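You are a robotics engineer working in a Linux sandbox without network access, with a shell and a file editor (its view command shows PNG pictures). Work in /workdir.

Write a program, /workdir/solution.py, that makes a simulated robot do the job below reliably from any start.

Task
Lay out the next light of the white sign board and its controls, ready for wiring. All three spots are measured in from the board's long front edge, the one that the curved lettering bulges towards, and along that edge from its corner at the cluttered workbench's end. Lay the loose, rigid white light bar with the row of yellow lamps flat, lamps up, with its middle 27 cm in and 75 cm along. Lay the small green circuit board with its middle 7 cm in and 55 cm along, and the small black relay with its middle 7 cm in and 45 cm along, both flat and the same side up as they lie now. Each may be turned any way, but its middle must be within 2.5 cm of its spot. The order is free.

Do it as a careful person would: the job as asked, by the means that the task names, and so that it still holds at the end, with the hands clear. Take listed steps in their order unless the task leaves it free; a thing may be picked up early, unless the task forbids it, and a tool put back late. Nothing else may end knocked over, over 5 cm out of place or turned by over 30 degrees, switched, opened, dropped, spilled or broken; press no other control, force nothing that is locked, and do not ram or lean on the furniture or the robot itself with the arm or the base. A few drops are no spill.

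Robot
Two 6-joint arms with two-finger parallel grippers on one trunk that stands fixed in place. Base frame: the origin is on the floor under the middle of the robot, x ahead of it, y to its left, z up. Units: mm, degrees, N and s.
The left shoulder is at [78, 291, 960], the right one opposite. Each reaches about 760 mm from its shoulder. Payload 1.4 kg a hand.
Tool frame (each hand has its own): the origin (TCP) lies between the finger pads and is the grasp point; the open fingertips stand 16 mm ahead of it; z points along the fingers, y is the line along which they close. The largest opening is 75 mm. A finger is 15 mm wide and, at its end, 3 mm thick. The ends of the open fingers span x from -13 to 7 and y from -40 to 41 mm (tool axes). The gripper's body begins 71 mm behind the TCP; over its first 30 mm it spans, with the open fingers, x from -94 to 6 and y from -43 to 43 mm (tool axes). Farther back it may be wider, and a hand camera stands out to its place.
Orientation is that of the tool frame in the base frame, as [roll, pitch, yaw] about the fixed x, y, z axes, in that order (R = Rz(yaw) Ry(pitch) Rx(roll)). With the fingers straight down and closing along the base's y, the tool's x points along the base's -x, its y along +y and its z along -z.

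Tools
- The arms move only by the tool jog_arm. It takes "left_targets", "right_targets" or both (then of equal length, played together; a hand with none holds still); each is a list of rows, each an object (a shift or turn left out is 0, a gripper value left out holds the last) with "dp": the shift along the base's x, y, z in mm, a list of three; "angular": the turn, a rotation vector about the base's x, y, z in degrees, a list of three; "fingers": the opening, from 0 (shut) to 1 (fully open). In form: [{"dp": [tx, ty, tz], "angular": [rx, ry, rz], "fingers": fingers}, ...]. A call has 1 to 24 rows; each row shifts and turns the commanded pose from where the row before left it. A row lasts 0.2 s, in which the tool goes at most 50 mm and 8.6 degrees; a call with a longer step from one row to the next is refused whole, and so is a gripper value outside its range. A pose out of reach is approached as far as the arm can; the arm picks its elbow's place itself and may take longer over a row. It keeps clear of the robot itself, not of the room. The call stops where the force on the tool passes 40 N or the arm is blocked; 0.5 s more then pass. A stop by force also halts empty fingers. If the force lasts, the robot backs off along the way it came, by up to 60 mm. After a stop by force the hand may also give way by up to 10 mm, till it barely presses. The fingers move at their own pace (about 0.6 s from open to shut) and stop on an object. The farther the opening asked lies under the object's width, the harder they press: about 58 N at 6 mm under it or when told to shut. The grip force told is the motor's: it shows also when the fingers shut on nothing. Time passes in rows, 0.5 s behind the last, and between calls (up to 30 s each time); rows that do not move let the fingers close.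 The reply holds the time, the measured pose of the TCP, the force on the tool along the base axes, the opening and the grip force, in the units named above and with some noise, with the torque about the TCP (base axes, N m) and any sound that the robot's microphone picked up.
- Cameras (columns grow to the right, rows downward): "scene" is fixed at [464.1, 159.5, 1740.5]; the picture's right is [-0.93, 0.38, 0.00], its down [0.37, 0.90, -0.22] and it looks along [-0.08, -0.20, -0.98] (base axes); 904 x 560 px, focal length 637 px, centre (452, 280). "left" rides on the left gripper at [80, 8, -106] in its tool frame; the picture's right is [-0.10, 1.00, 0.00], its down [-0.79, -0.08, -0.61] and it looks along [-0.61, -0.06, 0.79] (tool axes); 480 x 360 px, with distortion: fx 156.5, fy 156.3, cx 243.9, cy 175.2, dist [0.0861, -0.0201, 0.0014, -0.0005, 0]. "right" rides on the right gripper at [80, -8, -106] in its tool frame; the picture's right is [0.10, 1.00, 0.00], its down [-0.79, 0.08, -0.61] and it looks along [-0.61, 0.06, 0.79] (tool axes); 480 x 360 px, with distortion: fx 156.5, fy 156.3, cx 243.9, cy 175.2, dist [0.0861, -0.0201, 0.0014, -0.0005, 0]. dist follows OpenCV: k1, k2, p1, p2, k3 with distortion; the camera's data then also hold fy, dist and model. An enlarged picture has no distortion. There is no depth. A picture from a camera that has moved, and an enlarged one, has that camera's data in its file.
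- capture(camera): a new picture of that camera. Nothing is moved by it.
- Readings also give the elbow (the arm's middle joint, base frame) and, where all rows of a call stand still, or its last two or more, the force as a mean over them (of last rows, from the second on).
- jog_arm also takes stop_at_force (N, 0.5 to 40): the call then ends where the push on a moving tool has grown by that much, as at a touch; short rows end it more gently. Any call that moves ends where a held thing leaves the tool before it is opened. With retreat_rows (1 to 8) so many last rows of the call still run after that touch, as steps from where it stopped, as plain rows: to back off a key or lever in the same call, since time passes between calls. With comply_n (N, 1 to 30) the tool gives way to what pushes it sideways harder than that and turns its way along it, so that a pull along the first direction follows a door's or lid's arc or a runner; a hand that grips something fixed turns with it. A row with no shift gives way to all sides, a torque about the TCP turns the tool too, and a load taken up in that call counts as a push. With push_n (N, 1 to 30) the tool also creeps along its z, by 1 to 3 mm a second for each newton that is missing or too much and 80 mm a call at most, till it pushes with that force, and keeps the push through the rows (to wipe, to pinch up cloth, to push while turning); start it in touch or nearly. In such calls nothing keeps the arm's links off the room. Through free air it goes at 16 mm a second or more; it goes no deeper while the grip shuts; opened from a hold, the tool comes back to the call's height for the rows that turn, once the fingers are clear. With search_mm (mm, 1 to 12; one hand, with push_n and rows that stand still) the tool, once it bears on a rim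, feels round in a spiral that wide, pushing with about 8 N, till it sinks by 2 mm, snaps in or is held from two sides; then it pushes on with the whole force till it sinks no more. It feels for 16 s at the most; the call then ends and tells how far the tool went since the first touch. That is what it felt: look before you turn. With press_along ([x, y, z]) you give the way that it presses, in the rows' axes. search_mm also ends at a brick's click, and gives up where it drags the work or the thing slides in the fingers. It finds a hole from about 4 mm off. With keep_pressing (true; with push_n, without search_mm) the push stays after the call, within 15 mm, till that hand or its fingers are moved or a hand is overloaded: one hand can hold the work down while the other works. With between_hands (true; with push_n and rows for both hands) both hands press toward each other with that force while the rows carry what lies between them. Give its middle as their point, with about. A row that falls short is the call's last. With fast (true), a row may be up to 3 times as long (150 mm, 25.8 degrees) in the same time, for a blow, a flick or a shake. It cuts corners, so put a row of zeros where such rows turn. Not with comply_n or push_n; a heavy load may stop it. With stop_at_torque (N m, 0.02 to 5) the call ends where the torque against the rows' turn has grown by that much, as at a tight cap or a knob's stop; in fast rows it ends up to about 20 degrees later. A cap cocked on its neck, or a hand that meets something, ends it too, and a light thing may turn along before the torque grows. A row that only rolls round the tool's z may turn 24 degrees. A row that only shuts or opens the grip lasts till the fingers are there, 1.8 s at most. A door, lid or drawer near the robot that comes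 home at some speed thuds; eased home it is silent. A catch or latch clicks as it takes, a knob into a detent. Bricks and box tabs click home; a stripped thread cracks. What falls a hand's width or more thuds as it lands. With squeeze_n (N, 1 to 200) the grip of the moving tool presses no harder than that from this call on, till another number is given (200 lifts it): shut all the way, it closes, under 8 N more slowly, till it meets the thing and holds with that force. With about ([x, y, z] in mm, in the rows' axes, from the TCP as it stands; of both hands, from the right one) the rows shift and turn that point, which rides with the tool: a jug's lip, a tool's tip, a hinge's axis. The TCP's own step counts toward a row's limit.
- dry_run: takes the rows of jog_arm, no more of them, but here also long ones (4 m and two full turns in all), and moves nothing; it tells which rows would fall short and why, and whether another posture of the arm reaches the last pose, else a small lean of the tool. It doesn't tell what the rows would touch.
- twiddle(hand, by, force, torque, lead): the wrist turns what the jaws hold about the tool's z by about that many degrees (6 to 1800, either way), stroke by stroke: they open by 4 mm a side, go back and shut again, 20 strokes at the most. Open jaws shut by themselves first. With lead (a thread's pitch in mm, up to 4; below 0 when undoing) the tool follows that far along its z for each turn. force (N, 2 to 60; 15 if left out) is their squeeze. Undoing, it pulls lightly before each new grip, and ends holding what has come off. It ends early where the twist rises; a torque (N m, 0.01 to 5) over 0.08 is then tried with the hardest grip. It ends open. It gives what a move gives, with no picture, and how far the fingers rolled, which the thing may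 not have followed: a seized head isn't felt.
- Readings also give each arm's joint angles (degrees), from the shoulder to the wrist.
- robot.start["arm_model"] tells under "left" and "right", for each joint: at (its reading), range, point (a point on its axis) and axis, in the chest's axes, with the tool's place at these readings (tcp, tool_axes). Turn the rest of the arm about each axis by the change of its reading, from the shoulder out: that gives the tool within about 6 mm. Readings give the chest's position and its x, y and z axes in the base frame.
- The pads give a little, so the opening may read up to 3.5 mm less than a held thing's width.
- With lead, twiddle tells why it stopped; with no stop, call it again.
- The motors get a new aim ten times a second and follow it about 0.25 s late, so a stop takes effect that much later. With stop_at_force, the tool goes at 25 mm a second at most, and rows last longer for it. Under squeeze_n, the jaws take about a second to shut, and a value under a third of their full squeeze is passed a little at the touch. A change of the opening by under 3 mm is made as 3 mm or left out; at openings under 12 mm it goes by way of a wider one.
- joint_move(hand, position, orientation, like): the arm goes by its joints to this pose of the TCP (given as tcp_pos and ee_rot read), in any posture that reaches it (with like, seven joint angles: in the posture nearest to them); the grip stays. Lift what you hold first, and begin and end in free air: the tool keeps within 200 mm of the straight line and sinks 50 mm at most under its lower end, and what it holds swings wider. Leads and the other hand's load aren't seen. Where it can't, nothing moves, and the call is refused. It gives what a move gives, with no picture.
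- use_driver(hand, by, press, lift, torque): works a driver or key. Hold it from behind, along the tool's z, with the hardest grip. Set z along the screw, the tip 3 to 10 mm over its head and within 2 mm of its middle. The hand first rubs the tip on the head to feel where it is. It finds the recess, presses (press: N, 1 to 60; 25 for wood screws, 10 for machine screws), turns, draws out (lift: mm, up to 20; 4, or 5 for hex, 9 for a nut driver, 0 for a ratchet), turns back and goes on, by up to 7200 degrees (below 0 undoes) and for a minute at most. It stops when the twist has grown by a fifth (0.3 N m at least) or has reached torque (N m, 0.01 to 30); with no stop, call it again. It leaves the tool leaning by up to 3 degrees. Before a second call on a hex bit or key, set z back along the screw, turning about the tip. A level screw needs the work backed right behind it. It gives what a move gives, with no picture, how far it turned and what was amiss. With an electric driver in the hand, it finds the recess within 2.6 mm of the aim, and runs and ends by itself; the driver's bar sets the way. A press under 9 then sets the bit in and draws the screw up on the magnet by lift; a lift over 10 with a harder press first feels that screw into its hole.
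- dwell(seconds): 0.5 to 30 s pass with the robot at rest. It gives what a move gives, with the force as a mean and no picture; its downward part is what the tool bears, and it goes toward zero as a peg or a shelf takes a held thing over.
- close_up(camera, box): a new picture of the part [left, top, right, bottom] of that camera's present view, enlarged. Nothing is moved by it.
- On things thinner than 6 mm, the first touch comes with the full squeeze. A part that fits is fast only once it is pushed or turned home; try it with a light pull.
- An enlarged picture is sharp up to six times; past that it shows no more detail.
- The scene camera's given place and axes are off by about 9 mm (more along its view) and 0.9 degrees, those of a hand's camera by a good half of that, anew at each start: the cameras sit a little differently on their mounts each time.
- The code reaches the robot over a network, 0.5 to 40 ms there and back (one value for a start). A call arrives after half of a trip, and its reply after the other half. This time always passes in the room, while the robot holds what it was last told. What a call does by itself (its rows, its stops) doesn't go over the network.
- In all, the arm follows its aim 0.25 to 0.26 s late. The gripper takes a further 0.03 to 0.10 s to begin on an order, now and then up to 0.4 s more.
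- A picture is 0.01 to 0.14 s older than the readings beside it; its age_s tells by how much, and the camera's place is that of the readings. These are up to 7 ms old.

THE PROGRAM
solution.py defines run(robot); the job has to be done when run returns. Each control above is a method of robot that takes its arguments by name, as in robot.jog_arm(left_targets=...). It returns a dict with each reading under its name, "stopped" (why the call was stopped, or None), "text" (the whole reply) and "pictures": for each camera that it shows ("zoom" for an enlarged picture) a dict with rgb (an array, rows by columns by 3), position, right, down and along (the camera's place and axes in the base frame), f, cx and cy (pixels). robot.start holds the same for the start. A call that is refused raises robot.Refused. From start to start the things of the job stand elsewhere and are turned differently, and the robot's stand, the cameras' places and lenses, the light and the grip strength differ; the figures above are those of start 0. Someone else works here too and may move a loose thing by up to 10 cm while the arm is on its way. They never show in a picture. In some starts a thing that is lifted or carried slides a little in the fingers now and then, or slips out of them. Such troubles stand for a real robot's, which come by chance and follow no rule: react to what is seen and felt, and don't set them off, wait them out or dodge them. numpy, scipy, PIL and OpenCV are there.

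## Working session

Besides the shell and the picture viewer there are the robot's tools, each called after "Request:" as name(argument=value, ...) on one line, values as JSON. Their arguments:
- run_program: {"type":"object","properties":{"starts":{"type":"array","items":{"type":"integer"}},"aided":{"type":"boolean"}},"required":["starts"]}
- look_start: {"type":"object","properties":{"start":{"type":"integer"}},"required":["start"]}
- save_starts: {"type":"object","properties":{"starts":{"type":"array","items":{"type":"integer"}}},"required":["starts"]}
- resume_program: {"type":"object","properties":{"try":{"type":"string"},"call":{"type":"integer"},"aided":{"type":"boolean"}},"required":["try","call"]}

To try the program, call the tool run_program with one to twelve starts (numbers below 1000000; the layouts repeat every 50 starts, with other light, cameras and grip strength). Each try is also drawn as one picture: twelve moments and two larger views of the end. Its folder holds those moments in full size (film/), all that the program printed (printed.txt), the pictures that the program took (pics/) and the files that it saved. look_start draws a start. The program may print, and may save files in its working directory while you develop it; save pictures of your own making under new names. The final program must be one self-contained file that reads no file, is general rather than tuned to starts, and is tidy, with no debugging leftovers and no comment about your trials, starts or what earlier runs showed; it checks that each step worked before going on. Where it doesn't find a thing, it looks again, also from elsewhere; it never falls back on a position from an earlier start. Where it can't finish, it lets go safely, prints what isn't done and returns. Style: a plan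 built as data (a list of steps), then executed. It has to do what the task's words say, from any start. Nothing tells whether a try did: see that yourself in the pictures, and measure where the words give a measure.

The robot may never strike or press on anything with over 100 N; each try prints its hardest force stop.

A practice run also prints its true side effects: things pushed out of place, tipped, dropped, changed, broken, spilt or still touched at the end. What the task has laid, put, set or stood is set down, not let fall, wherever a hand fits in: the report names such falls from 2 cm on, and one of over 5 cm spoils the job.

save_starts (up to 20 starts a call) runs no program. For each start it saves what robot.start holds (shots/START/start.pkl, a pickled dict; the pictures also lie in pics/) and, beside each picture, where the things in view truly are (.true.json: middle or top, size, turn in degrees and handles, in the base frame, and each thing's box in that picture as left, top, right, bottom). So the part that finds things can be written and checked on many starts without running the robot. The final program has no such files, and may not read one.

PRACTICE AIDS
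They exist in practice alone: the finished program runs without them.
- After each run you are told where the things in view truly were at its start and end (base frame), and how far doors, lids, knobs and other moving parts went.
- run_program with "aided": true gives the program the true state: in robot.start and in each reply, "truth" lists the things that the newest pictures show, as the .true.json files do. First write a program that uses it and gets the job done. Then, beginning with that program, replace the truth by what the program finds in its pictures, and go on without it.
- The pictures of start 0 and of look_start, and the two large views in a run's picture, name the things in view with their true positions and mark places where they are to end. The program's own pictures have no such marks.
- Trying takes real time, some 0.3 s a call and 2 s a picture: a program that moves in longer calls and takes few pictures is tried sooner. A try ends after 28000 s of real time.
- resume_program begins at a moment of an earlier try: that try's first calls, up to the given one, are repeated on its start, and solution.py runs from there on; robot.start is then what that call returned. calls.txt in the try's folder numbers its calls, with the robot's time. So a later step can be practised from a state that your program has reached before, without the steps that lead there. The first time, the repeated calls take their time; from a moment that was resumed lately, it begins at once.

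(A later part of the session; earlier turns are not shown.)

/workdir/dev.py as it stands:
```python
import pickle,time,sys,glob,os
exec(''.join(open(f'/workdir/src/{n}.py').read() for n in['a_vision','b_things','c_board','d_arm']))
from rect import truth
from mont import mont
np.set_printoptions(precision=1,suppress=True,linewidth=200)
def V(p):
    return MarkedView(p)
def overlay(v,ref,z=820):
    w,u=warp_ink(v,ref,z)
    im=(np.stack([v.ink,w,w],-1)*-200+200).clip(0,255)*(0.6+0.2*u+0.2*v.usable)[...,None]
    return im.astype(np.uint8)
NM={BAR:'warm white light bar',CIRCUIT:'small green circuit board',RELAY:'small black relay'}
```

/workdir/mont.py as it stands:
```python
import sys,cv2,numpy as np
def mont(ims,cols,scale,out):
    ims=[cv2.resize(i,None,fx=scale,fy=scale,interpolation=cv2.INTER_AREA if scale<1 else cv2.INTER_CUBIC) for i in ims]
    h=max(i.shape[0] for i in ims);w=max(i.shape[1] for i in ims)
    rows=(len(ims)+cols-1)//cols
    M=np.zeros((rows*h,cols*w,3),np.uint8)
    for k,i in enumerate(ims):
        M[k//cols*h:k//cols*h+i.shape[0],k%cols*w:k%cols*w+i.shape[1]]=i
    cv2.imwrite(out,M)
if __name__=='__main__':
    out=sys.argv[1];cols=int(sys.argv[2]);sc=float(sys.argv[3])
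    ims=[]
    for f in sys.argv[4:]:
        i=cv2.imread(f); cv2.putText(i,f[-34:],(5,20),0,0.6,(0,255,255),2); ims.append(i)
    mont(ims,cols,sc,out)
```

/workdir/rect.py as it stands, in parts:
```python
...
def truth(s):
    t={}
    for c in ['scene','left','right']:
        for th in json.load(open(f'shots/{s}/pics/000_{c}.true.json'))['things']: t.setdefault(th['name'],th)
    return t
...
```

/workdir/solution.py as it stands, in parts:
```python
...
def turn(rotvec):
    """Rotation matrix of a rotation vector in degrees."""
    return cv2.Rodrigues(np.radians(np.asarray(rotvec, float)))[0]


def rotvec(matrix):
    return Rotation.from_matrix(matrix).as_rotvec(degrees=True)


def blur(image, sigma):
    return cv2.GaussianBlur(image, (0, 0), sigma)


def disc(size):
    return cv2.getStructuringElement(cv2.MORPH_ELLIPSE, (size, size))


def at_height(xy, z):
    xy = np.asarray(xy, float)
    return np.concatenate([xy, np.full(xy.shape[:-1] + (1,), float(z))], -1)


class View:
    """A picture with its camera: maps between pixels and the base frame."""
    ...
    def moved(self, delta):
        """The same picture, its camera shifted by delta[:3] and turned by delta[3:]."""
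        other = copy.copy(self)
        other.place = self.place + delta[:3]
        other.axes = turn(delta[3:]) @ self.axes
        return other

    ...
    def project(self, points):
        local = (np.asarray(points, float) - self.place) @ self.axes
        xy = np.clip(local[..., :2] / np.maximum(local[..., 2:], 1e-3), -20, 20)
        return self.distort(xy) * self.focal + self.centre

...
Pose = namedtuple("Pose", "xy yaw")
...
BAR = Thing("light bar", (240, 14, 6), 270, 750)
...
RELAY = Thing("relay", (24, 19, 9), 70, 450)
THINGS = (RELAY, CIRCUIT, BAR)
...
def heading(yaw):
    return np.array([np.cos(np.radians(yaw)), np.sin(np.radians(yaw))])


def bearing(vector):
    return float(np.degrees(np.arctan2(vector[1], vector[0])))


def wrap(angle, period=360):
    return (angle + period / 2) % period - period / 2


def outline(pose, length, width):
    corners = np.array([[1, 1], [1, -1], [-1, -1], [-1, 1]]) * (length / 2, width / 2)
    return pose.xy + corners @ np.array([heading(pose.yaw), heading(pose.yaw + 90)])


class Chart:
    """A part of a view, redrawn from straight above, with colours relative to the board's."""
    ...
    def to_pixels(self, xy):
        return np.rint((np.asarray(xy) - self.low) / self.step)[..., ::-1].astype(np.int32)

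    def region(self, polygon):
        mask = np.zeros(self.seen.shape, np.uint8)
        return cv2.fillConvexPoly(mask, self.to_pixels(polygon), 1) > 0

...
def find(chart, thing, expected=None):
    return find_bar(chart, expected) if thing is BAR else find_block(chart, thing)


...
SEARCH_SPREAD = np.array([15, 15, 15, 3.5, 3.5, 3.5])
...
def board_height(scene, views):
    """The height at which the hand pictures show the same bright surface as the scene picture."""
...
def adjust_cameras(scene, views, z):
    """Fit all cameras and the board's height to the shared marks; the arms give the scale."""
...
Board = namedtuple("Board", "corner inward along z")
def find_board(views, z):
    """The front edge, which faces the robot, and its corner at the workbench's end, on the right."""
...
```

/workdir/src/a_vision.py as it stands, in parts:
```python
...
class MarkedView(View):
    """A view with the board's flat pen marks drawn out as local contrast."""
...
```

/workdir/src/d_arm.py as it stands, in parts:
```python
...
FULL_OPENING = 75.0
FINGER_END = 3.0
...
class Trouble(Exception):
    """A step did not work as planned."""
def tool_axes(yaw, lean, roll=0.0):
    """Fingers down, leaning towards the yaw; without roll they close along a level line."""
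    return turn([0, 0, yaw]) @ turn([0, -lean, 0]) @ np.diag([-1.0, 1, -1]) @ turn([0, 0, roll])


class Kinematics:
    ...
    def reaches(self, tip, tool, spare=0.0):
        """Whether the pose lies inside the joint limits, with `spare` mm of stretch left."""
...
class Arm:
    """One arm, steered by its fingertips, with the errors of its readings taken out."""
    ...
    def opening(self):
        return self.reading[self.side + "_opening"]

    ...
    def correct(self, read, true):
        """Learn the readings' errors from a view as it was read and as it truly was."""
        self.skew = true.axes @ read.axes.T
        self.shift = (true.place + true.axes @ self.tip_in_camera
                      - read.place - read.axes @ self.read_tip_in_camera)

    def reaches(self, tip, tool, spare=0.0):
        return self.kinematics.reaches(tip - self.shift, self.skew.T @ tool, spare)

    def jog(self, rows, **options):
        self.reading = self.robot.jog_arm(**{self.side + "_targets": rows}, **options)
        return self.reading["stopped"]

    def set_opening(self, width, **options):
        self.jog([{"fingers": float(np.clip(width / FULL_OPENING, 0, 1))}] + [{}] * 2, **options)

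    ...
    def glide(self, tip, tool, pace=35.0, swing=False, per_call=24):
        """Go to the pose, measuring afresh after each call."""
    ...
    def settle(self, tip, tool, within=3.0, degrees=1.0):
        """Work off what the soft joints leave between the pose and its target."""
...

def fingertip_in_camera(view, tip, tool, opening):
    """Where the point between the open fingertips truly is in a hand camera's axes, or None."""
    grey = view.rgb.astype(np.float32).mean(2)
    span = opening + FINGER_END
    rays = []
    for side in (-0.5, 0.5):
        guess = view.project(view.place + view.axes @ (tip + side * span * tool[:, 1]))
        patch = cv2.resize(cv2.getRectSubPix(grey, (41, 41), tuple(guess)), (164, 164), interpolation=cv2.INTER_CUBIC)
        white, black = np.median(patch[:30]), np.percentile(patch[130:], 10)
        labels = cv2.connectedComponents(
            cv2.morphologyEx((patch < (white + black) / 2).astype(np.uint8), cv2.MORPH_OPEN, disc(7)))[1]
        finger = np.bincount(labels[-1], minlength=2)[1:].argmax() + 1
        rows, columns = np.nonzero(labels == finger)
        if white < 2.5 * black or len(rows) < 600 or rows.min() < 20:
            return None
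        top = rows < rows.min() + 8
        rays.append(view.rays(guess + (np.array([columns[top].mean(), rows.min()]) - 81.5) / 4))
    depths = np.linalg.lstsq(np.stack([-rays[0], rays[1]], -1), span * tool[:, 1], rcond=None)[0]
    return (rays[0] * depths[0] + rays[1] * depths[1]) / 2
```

View /workdir/my/a.png

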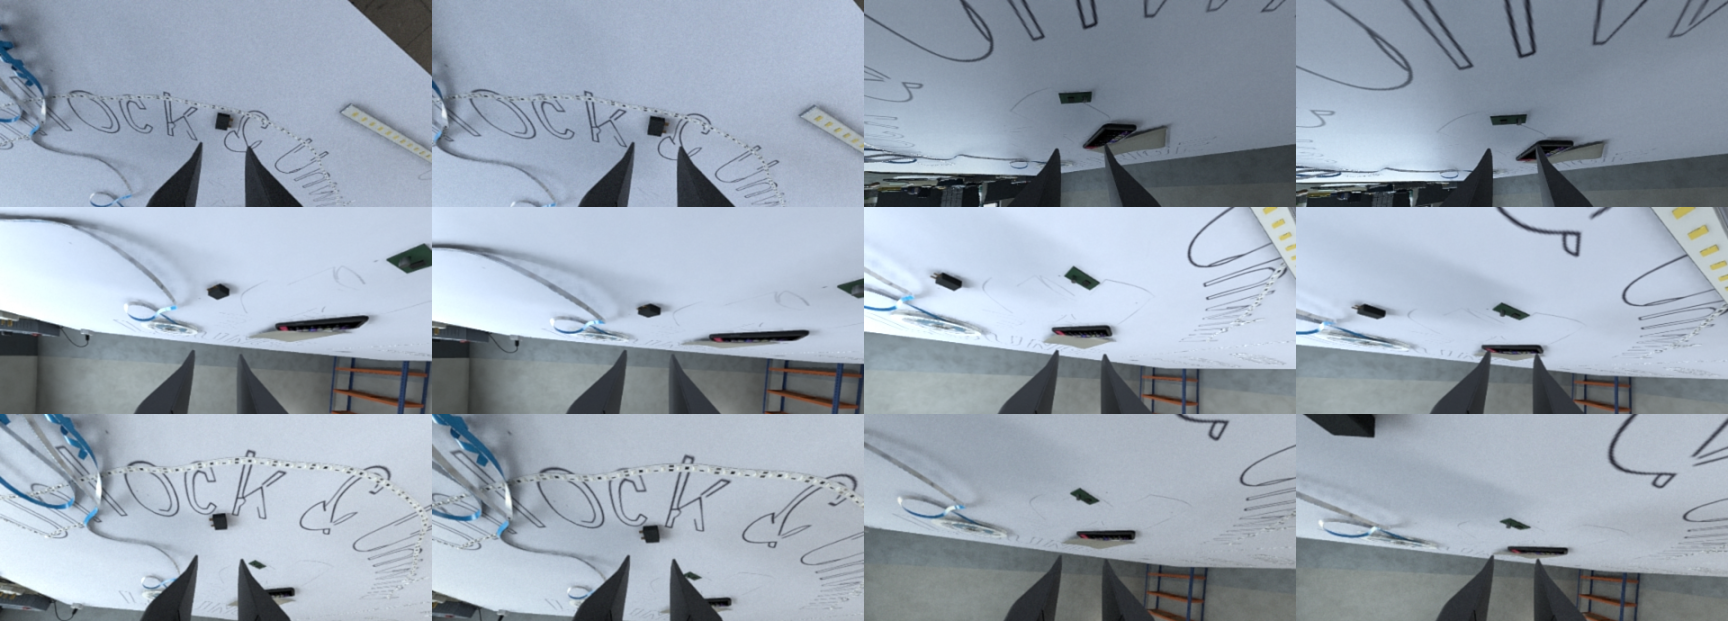

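```bash
cd /workdir; python3 - <<'E'
s=open('src/d_arm.py').read()
i=s.index("def fingertip_in_camera")
s=s[:i].rstrip()+'''

    def touch_down(self, floor):
        """Lower the fingertips in small steps until they no longer follow; gives their height."""
        heights = [self.pose()[0][2]]
        for _ in range(12):
            if self.jog([{"dp": [0, 0, -4]}]):
                raise Trouble(f"the {self.side} arm {self.reading['stopped']}")
            heights.append(self.pose()[0][2])
            if len(heights) > 2 and heights[-3] - heights[-1] < 1.6 and (len(heights) > 4 or heights[-1] < floor + 3):
                return heights[-1] - floor
            if heights[-1] < floor - 12:
                break
        raise Trouble(f"the {self.side} hand does not feel the board")

    def find_fingertips(self, views):
        """Measure where the fingertips lie before the camera, from views with the same opening."""
        span, across = self.opening + FINGER_END, self.tool_in_camera[:, 1]
        camera, rays = views[0], []
        for side in (-0.5, 0.5):
            guess = camera.project(camera.place + camera.axes @ (self.read_tip_in_camera + side * span * across))
            patches = [cv2.getRectSubPix(view.rgb.astype(np.float32).mean(2), (51, 51), tuple(guess)) for view in views]
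            patch = cv2.resize(np.max([p / np.percentile(p, 85) for p in patches if np.percentile(p, 85) > 60]
                                      or [np.zeros_like(patches[0])], 0), (204, 204), interpolation=cv2.INTER_CUBIC)
            dark = (patch < (1 + np.percentile(patch[160:], 10)) / 2).astype(np.uint8)
            labels = cv2.connectedComponents(cv2.morphologyEx(dark, cv2.MORPH_OPEN, disc(7)))[1]
            rows, columns = np.nonzero(labels == np.bincount(labels[-1], minlength=2)[1:].argmax() + 1)
            if len(rows) < 600 or rows.min() < 20:
                return False
            apex = np.array([columns[rows < rows.min() + 8].mean(), rows.min()])
            rays.append(camera.rays(guess + (apex - 101.5) / 4))
        depths = np.linalg.lstsq(np.stack([-rays[0], rays[1]], -1), span * across, rcond=None)[0]
        found = (rays[0] * depths[0] + rays[1] * depths[1]) / 2
        if np.linalg.norm(found - self.read_tip_in_camera) > 20:
            return False
        self.tip_in_camera = found
        return True
'''
open('src/d_arm.py','w').write(s)
E
cat > src/e_plan.py <<'E'


LEANS = range(10, 53, 3)  # past the last one the hand's camera would meet the board
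LOOK_HEIGHT = 80
CARRY_HEIGHT = 32
FINGER_ROOM = 20  # how much wider than a thing the fingers open


class Stance(namedtuple("Stance", "arm xy yaw lean roll", defaults=[0])):
    """Where and how a hand's fingertips meet the board."""

    @property
    def tool(self):
        return tool_axes(self.yaw, self.lean, self.roll)

    def tip(self, z, height=0):
        """The fingertips at a height over the board; higher up they keep nearer to the arm's base."""
        inwards = -heading(bearing(self.xy - self.arm.base))
        return at_height(self.xy + inwards * 0.4 * max(0, height - 12), z + height)

    def reachable(self, z, spare=0):
        return all(self.arm.reaches(self.tip(z, height), self.tool, spare) for height in (0, LOOK_HEIGHT))

    def footprint(self, opening):
        """Points that the fingers sweep, and that the camera covers where it hangs low."""
        ahead, across = heading(self.yaw), heading(self.yaw + 90)
        points = [self.xy + a * ahead + b * across for a in (-6, 4, 12)
                  for b in np.linspace(-1, 1, 7) * (opening / 2 + 5)]
        camera = self.tool @ self.arm.tool_in_camera.T @ -self.arm.read_tip_in_camera
        if camera[2] < 38:
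            points += [self.xy + camera[:2] + 14 * heading(angle) for angle in range(0, 360, 60)]
        return np.array(points)


class Clutter:
    """What lies on the board besides one thing: obstacles, and the low strip along the lettering."""

    def __init__(self, chart, board, poses, thing):
        self.chart = chart
        on_board = chart.seen & ((chart.xy - board.corner) @ board.inward > 6)
        solid = cv2.morphologyEx(((chart.light < 0.55) | (chart.warm > 0.15)).astype(np.uint8), cv2.MORPH_OPEN, disc(7))
        taken = ((solid > 0) | (blur(chart.blue, 1) > 0.25)) & on_board
        rough = (np.abs(chart.light - blur(chart.light, 3)) > 0.13) & on_board
        if thing in poses:
            own = chart.region(outline(poses[thing], thing.size[0] + 12, thing.size[1] + 16))
            taken, rough = taken & ~own, rough & ~own
        for other, pose in poses.items():
            if other is not thing:
                taken |= chart.region(outline(pose, other.size[0] + 4, other.size[1] + 4))
        self.free, self.smooth = (cv2.distanceTransform((~mask).astype(np.uint8), cv2.DIST_L2, 3) * chart.step
                                  for mask in (taken, rough))

    def lookup(self, image, points):
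        columns, rows = np.clip(self.chart.to_pixels(points), 0, np.array(image.shape[::-1]) - 1).T
        return image[rows, columns]

    def room(self, points):
        return self.lookup(self.free, points).min()

    def cost(self, points, margin):
        return (150 * max(0, 1 - self.room(points) / margin)
                + 15 * min(1, 4 * (self.lookup(self.smooth, points) < 4).mean()))


def covered(thing, pose):
    """Points spread over the place that a thing takes up."""
    length, width = thing.size[:2]
    return np.array([pose.xy + a * heading(pose.yaw) + b * heading(pose.yaw + 90)
                     for a in np.linspace(-length / 2, length / 2, length // 6 + 1) for b in (-width / 2, 0, width / 2)])


Grip = namedtuple("Grip", "cost yaw behind width opening")
Move = namedtuple("Move", "cost thing pose pick place grip target")


def grips(thing, pose):
    """Ways to pinch a thing: the hand's yaw, and how far the fingertips stay behind its middle."""
    length, width = thing.size[:2]
    if thing is BAR:
        return [Grip(0.4 * behind, pose.yaw + quarter, behind, width, width + FINGER_ROOM)
                for quarter in (0, 180) for behind in (0, 25, 50, 75)]
    terminals = 12 if thing is RELAY else 0
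    sides = ((0, width, width + terminals, terminals), (90, length, length, 8 - terminals / 1.5))
    return [Grip(penalty + 0.8 * abs(askew), pose.yaw + quarter + half + askew, 0, across,
                 extent / np.cos(np.radians(askew)) + FINGER_ROOM)
            for quarter, across, extent, penalty in sides for half in (0, 180) for askew in (0, -10, 10, -20, 20)]


def least_lean(arm, xy, yaw, z, spare):
    """The most upright stance that reaches, by bisection; a greater lean reaches farther."""
    if abs(wrap(yaw - bearing(xy - arm.base))) > 112:
        return None
    stances = [Stance(arm, xy, yaw, lean) for lean in LEANS]
    stretch = [np.linalg.norm(wrist_of(stance, z) - arm.kinematics.points[1]) for stance in stances]
    for stance, length in zip(stances, stretch):
        if length < arm.kinematics.length + 25 and stance.reachable(z, spare):
            return stance
    return None


def wrist_of(stance, z):
    """Roughly where the wrist is; a quick test before the exact one."""
    model = stance.arm.kinematics
    return stance.tip(z) + stance.tool @ model.tool.T @ (model.points[3] - model.tip)


def best_move(arms, thing, pose, target, clutter, z, failed):
    """The cheapest way for one arm to pinch the thing and set it down at the target, or None."""
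    best = None
    for arm in arms:
        places = {}
        for grip in sorted(grips(thing, pose)):
            pick = least_lean(arm, pose.xy - grip.behind * heading(grip.yaw), grip.yaw, z, 4)
            if pick is None:
                continue
            tried = sum(arm is old.arm and abs(wrap(grip.yaw - old.yaw)) < 25 for old in failed)
            for swivel in (0, -15, 15, -30, 30, -45, 45):
                yaw = bearing(target - arm.base) + swivel
                if (swivel, grip.behind) not in places:
                    places[swivel, grip.behind] = least_lean(arm, target - grip.behind * heading(yaw), yaw, z, 4)
                place = places[swivel, grip.behind]
                if place is None:
                    continue
                lean = max(pick.lean, place.lean)
                both = pick._replace(lean=lean), place._replace(lean=lean)
                laid = Pose(target, pose.yaw + yaw - grip.yaw)
                cost = (grip.cost + lean + 0.05 * abs(swivel) + 25 * tried
                        + 0.05 * abs(wrap(grip.yaw - bearing(pose.xy - arm.base)))
                        + sum(clutter.cost(stance.footprint(grip.opening), 6) for stance in both)
                        + clutter.cost(covered(thing, laid), 20))
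                if (best is None or cost < best.cost) and all(stance.reachable(z) for stance in both):
                    best = Move(cost, thing, pose, *both, grip, laid)
    return best
E
cat > src/f_job.py <<'E'


TOLERANCE = 25  # the task's
CLOSE_ENOUGH = 9  # leaves the rest of the tolerance to the measuring
SQUEEZE = 20
ROUNDS = 16

# Hand poses as (x, y, yaw, lean); the right hand's look at the corner, all at the lettering.
VIEWPOINTS = {"right": [(370, -450, -22, 15), (400, -320, 0, 14), (420, -110, 25, 20)],
              "left": [(410, 330, -10, 14), (430, 210, -18, 18), (430, 80, -28, 24)]}
MORE_VIEWPOINTS = {"right": [(310, -540, -42, 15), (450, -420, -20, 24), (330, -200, 20, 10)],
                   "left": [(330, 200, -20, 10), (470, 300, 0, 22), (380, 440, 15, 14)]}
PARKING = {"right": (230, -520, -35, 10), "left": (230, 520, 35, 10)}

Step = namedtuple("Step", "action arguments")


def step(action, *arguments):
    return Step(action, arguments)


def execute(job, plan):
    for action, arguments in plan:
        action(job, *arguments)


class Job:
    """What is known of the board and the things, and the steps that plans are made of."""

    def __init__(self, robot):
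        self.robot = robot
        self.arms = [Arm(robot, "left"), Arm(robot, "right")]
        self.travel_height = min(arm.pose()[0][2] for arm in self.arms)
        self.views = {arm: [] for arm in self.arms}
        self.scene_error = np.zeros(6)
        self.scene = self.chart = self.board = None
        self.poses, self.expected = {}, {}
        self.failed = {thing: [] for thing in THINGS}

    def picture(self, camera):
        return MarkedView(self.robot.capture(camera=camera)["pictures"][camera])

    def go_to(self, arm, viewpoint, rise=0):
        x, y, yaw, lean = viewpoint
        tip, tool = np.array([x, y, self.travel_height + rise]), tool_axes(yaw, lean)
        arm.glide(tip, tool, swing=True)
        arm.settle(tip, tool, 12, 4)

    def park(self, arm):
        self.go_to(arm, PARKING[arm.side])

    def take_views(self, arm, viewpoints):
        arm.set_opening(50)
        for viewpoint in viewpoints[arm.side]:
            self.go_to(arm, viewpoint, 40)
            self.views[arm].append(self.picture(arm.side))
        self.park(arm)

    def measure_board(self):
        """Calibrate the cameras against each other, and find the front edge and its corner."""
        if not all([arm.find_fingertips(self.views[arm]) for arm in self.arms]):
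            raise Trouble("the fingertips are not seen")
        scene = self.picture("scene")
        read = [(arm, view) for arm in self.arms for view in self.views[arm]]
        fit = adjust_cameras(scene, [view for _, view in read], board_height(scene, read[-1][1]))
        if fit is None:
            raise Trouble("the lettering is not recognised")
        self.scene_error, fitted, z = fit
        for (arm, view), true in zip(read, fitted):
            if true:
                arm.correct(view, true)
        self.board = find_board([scene.moved(self.scene_error)] + [view for view in fitted if view], z)
        if self.board is None:
            raise Trouble("the board's corner is not found")

    def spot(self, thing):
        return self.board.corner + thing.inward * self.board.inward + thing.along * self.board.along

    def off_spot(self, thing):
        return np.linalg.norm(self.poses[thing].xy - self.spot(thing)) if thing in self.poses else np.inf

    def locate_hand(self, arm):
        """A hand picture placed by the board's marks, which also corrects the arm; or None."""
        read = self.picture(arm.side)
        true, matches, good = register(read, self.scene, self.board.z, SEARCH_SPREAD)
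        if good < max(15, 0.6 * len(matches.pixels)):
            return None
        arm.correct(read, true)
        return true

    def find_things(self):
        self.scene = self.picture("scene").moved(self.scene_error)
        self.chart = Chart(self.scene, self.board.z, *WORK_AREA)
        found = {thing: find(self.chart, thing) for thing in THINGS}
        self.poses = {thing: pose for thing, pose in found.items() if pose}

    def hover(self, stance, height):
        tip = stance.tip(self.board.z, height)
        stance.arm.glide(tip, stance.tool, swing=True)
        stance.arm.settle(tip, stance.tool, 5, 1.5)

    def open_fingers(self, arm, width):
        arm.set_opening(width)

    def check_aim(self, stance, thing, pose):
        """Correct the arm by a picture, and make sure that the thing still lies as planned."""
        view = self.locate_hand(stance.arm)
        if view is None:
            raise Trouble(f"the {stance.arm.side} hand's camera loses the board's marks")
        reach = thing.size[0] / 2 + 40
        seen = find(Chart(view, self.board.z, pose.xy - reach, pose.xy + reach, 0.7), thing, pose)
        if seen is None or np.linalg.norm(seen.xy - pose.xy) > 5:
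            raise Trouble(f"the {thing.name} is not where it was")
        if not stance.arm.reaches(stance.tip(self.board.z), stance.tool, -2):
            raise Trouble(f"the {thing.name} is farther than it seemed")

    def correct_arm(self, arm):
        self.locate_hand(arm)

    def descend(self, stance):
        """Bring the fingertips down onto the board at the stance."""
        arm, z = stance.arm, self.board.z
        arm.glide(stance.tip(z, 20), stance.tool, pace=12)
        arm.settle(stance.tip(z, 18), stance.tool, 3, 0.7)
        arm.glide(stance.tip(z, 8), stance.tool, pace=6)
        height = arm.touch_down(z)
        if height > 6 and not arm.holding:
            raise Trouble(f"the {arm.side} hand stands on something")

    def pinch(self, move):
        arm = move.pick.arm
        self.failed[move.thing].append(move.pick)
        arm.jog([{"fingers": 0}] + [{}] * 3, squeeze_n=SQUEEZE)
        arm.holding = True
        self.check_hold(move)

    def check_hold(self, move):
        if not move.grip.width - 5 < move.pick.arm.opening < move.grip.opening - FINGER_ROOM + 4:
            raise Trouble(f"the {move.thing.name} is not in the fingers")

    def lift(self, move):
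        arm, tip = move.pick.arm, move.pick.tip(self.board.z, CARRY_HEIGHT)
        arm.glide(tip, move.pick.tool, pace=8)
        arm.settle(tip, move.pick.tool, 6, 2)
        self.check_hold(move)

    def carry(self, move):
        arm, tip = move.pick.arm, move.place.tip(self.board.z, CARRY_HEIGHT)
        arm.glide(tip, move.place.tool, pace=20, swing=True, per_call=6)
        arm.settle(tip, move.place.tool, 6, 2)
        self.check_hold(move)

    def release(self, move):
        arm = move.pick.arm
        arm.set_opening(move.grip.opening)
        arm.holding = False
        self.failed[move.thing].clear()
        self.expected[move.thing] = move.target

    def withdraw(self, arm):
        """Straight up from the board, then aside."""
        tip, tool = arm.pose()
        stance = Stance(arm, tip[:2], 0, 0)
        for height in (25, LOOK_HEIGHT):
            if arm.pose()[0][2] < self.board.z + height - 10:
                arm.glide(stance.tip(self.board.z, height), tool, pace=15)
        self.park(arm)

    def let_go(self, arm):
        """After trouble: set down whatever may be in the fingers, open them and move clear."""
        if arm.holding:
            tip, tool = arm.pose()
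            if arm.opening > 3 and tip[2] > self.board.z + 3:
                arm.glide(at_height(tip[:2], self.board.z + 8), tool, pace=6)
                arm.touch_down(self.board.z)
            arm.set_opening(min(arm.opening + FINGER_ROOM, FULL_OPENING))
            arm.holding = False
        self.withdraw(arm)


def survey_plan(job, viewpoints):
    return ([step(Job.park, job.arms[0])]
            + [step(Job.take_views, arm, viewpoints) for arm in reversed(job.arms)]
            + [step(Job.measure_board)])


def carry_plan(move):
    arm = move.pick.arm
    return [step(Job.open_fingers, arm, move.grip.opening),
            step(Job.hover, move.pick, LOOK_HEIGHT),
            step(Job.check_aim, move.pick, move.thing, move.pose),
            step(Job.hover, move.pick, 40),
            step(Job.check_aim, move.pick, move.thing, move.pose),
            step(Job.descend, move.pick),
            step(Job.pinch, move),
            step(Job.lift, move),
            step(Job.carry, move),
            step(Job.correct_arm, arm),
            step(Job.descend, move.place),
            step(Job.check_hold, move),
            step(Job.release, move),
            step(Job.withdraw, arm)]


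def next_plan(job):
    for thing in THINGS:
        if thing in job.poses and job.off_spot(thing) > CLOSE_ENOUGH and len(job.failed[thing]) < 3:
            clutter = Clutter(job.chart, job.board, job.poses, thing)
            move = best_move(job.arms, thing, job.poses[thing], job.spot(thing), clutter, job.board.z, job.failed[thing])
            if move:
                return carry_plan(move), move.pick.arm
    return None, None


def run(robot):
    job = Job(robot)
    execute(job, survey_plan(job, VIEWPOINTS))
    for _ in range(8):
        job.find_things()
        plan, arm = next_plan(job)
        if plan is None:
            break
        try:
            execute(job, plan)
        except Trouble as trouble:
            print(trouble)
            job.let_go(arm)
    for thing in THINGS:
        print(thing.name, round(job.off_spot(thing), 1))
E
cat > debug_tail.py <<'E'


# ---------------- development only ----------------
import pickle as _pk, time as _tm
np.set_printoptions(precision=1, suppress=True, linewidth=250)
_LOG = []
_F = open('trace.txt', 'w')
def _t(*a):
    print(*a, file=_F, flush=True)
class _Rec:
    def __init__(s, r): s._r = r; s.start = r.start; s.Refused = r.Refused; s.n = 0
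    def __getattr__(s, k):
        f = getattr(s._r, k)
        def g(**kw):
            r = f(**kw); s.n += 1
            if k in ('capture', 'close_up'): _LOG.append((s.n, list(r['pictures'])[0], list(r['pictures'].values())[0]))
            if k == 'jog_arm':
                h = 'left' if 'left_targets' in kw else 'right'; rows = kw[h + '_targets']
                extra = [l for l in r['text'].split('\n') if ':' not in l or l.split(':')[0] not in r or 'sound' in l]
                if r['stopped'] or extra: _t('      !', s.n, r['stopped'], extra)
                if VERBOSE: _t('      .', s.n, h, len(rows), np.sum([x.get('dp', [0, 0, 0]) for x in rows], 0), r[h + '_tcp_pos'], r[h + '_ee_rot'], r[h + '_opening'], r[h + '_wrist_force'])
            return r
        return g
VERBOSE = False
def _fmt(a):
    if isinstance(a, Arm): return a.side
    if isinstance(a, Stance): return f'{a.arm.side}@{a.xy} yaw {wrap(a.yaw):.0f} lean {a.lean} roll {a.roll}'
    if isinstance(a, (Thing,)): return a.name
    if isinstance(a, Move): return a.thing.name
    if isinstance(a, (int, float)): return f'{a:.0f}'
    return ''
def execute(job, plan):
    for action, arguments in plan:
        a = arguments[0] if arguments else None
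        arm = a if isinstance(a, Arm) else a.arm if isinstance(a, Stance) else a.pick.arm if isinstance(a, Move) else None
        try:
            action(job, *arguments)
        except Trouble as e:
            _t('   TROUBLE', e); raise
        finally:
            s = f'{job.robot.n:3d} {action.__name__} ' + ' '.join(_fmt(x) for x in arguments)
            if arm and job.board:
                tip, tool = arm.pose()
                if isinstance(a, Stance): s += f' | err {(tip - a.tip(job.board.z)) @ turn([0, 0, a.yaw])} {rotvec(tool @ a.tool.T) @ turn([0, 0, a.yaw])}'
                else: s += f' | h {tip[2] - job.board.z:.1f}'
                s += f' op {arm.opening} {arm.reading[arm.side + "_grip_force"]}'
                if action.__name__ in ('check_aim', 'correct_arm'): s += f' shift {arm.shift} skew {rotvec(arm.skew)}'
            if action.__name__ == 'measure_board' and job.board:
                s += f'{job.board} scene {job.scene_error} tips {[(x.tip_in_camera - x.read_tip_in_camera) @ x.tool_in_camera for x in job.arms]}'
            _t(s)
_reg = register
def register(*a):
    r = _reg(*a); _t(f'      reg {r[2]}/{len(r[1].pixels)}'); return r
_ft = Job.find_things
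def _ft2(job):
    _ft(job); _t(job.robot.n, 'THINGS', [(t.name, p.xy, round(wrap(p.yaw)), round(job.off_spot(t), 1)) for t, p in job.poses.items()])
Job.find_things = _ft2
_run = run
def run(robot):
    try: _run(_Rec(robot))
    finally:
        _pk.dump((_LOG, robot.start), open('log.pkl', 'wb')); _t('cpu', _tm.process_time())
E
cat > build.sh <<'E'
#!/bin/bash
cd /workdir; cat src/{a_vision,b_things,c_board,d_arm,e_plan,f_job}.py > final.py
if [ "$1" = final ]; then cp final.py solution.py; else cat final.py ${2:-/dev/null} debug_tail.py > solution.py; fi
python3 -m pyflakes final.py 2>/dev/null; python3 -m py_compile solution.py
E
chmod +x build.sh; ./build.sh; sed -i "s/'d_arm'\]/'d_arm','e_plan','f_job']/" dev.py
cat > t_plan.py <<'E'
from dev import *
class Rb: pass
D=pickle.load(open('my/truecams.pkl','rb'))
for s in range(20):
    st=pickle.load(open(f'shots/{s}/start.pkl','rb'));rb=Rb();rb.start=st;j=Job(rb);T=truth(s);top=T['sign board']['top']
    j.board=Board(np.array(top[:2])+(-411,-608),np.array([1,0]),np.array([0,1]),820)
    j.chart=Chart(View(st['pictures']['scene']).moved(D[s]),820,*WORK_AREA)
    j.poses={th:Pose(np.array(T[NM[th]]['centre'][:2]),T[NM[th]]['yaw']+(90 if th is RELAY else 0)) for th in THINGS}
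    o=[];t=time.time()
    for th in THINGS:
        m=best_move(j.arms,th,j.poses[th],j.spot(th),Clutter(j.chart,j.board,j.poses,th),820,[])
        o.append('None'.ljust(40) if m is None else f'{m.pick.arm.side[0]} c{m.cost:.0f} lean{m.pick.lean} y{wrap(m.pick.yaw):.0f}>{m.place.yaw:.0f} w{m.grip.width} b{m.grip.behind} ask{wrap(m.grip.yaw-m.pose.yaw,90):.0f}'.ljust(40))
    print(s,*o,round(time.time()-t,1))
E
python3 t_plan.py
```

```text
0 r c105 lean16 y-14>23 w24 b0 ask0        r c44 lean34 y-4>36 w40 b0 ask0          l c70 lean10 y-90>-31 w14 b75 ask0       1.3
1 r c295 lean10 y16>21 w19 b0 ask0         l c51 lean43 y-28>-50 w40 b0 ask0        l c212 lean34 y-90>-24 w14 b25 ask0      0.9
2 None                                     r c75 lean46 y11>26 w40 b0 ask20         l c63 lean37 y-90>-34 w14 b0 ask0        0.8
3 r c92 lean10 y-7>8 w24 b0 ask0           l c36 lean22 y-43>-47 w40 b0 ask0        l c42 lean22 y-90>-31 w14 b0 ask0        1.2
4 r c61 lean49 y27>15 w19 b0 ask0          l c30 lean16 y-24>-50 w20 b0 ask0        l c41 lean28 y-90>-51 w14 b0 ask0        1.1
5 r c42 lean40 y-37>15 w24 b0 ask0         r c27 lean10 y73>30 w20 b0 ask0          l c51 lean28 y-90>-36 w14 b0 ask0        1.1
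6 l c44 lean43 y-57>-56 w24 b0 ask0        l c36 lean28 y-29>-50 w40 b0 ask0        l c207 lean16 y-90>-6 w14 b50 ask0       1.2
7 r c229 lean25 y29>65 w19 b0 ask0         None                                     l c46 lean34 y90>-30 w14 b0 ask0         0.7
8 r c58 lean34 y-1>18 w24 b0 ask0          l c42 lean34 y-33>-55 w40 b0 ask0        r c49 lean37 y90>54 w14 b0 ask0          0.9
9 r c166 lean10 y-57>23 w24 b0 ask0        l c37 lean28 y7>-47 w40 b0 ask0          r c224 lean46 y90>39 w14 b25 ask0        1.0
10 r c138 lean40 y64>3 w24 b0 ask0          l c23 lean10 y-12>-55 w20 b0 ask0        l c34 lean16 y-90>-23 w14 b0 ask0        1.1
11 r c52 lean40 y15>18 w19 b0 ask0          r c16 lean10 y-44>34 w20 b0 ask0         l c30 lean16 y-90>-53 w14 b0 ask0        0.8
12 r c322 lean10 y59>48 w24 b0 ask0         r c217 lean40 y-34>79 w40 b0 ask-10      l c31 lean16 y-90>-53 w14 b0 ask0        1.3
13 r c25 lean16 y-38>15 w24 b0 ask0         r c215 lean34 y50>30 w20 b0 ask0         l c39 lean25 y-90>-21 w14 b0 ask0        1.3
14 l c35 lean31 y-46>-53 w24 b0 ask0        l c31 lean22 y-32>-47 w20 b0 ask0        l c45 lean22 y90>-31 w14 b0 ask0         1.2
15 r c342 lean10 y67>7 w24 b0 ask0          l c26 lean25 y5>-53 w20 b0 ask0          l c116 lean28 y-90>19 w14 b50 ask0       1.1
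16 r c36 lean34 y67>15 w24 b0 ask0          r c29 lean16 y5>30 w40 b0 ask0           l c42 lean25 y-90>-21 w14 b0 ask0        1.2
17 r c156 lean52 y-13>30 w24 b0 ask20       l c43 lean34 y-42>-50 w40 b0 ask0        l c43 lean31 y-90>24 w14 b0 ask0         1.2
18 r c38 lean31 y-6>15 w24 b0 ask0          l c64 lean52 y4>-50 w40 b0 ask0          l c51 lean31 y-90>24 w14 b0 ask0         1.0
19 r c41 lean40 y38>23 w24 b0 ask0          l c35 lean34 y-51>-47 w20 b0 ask0        l c35 lean22 y-90>-31 w14 b0 ask0        0.7
```

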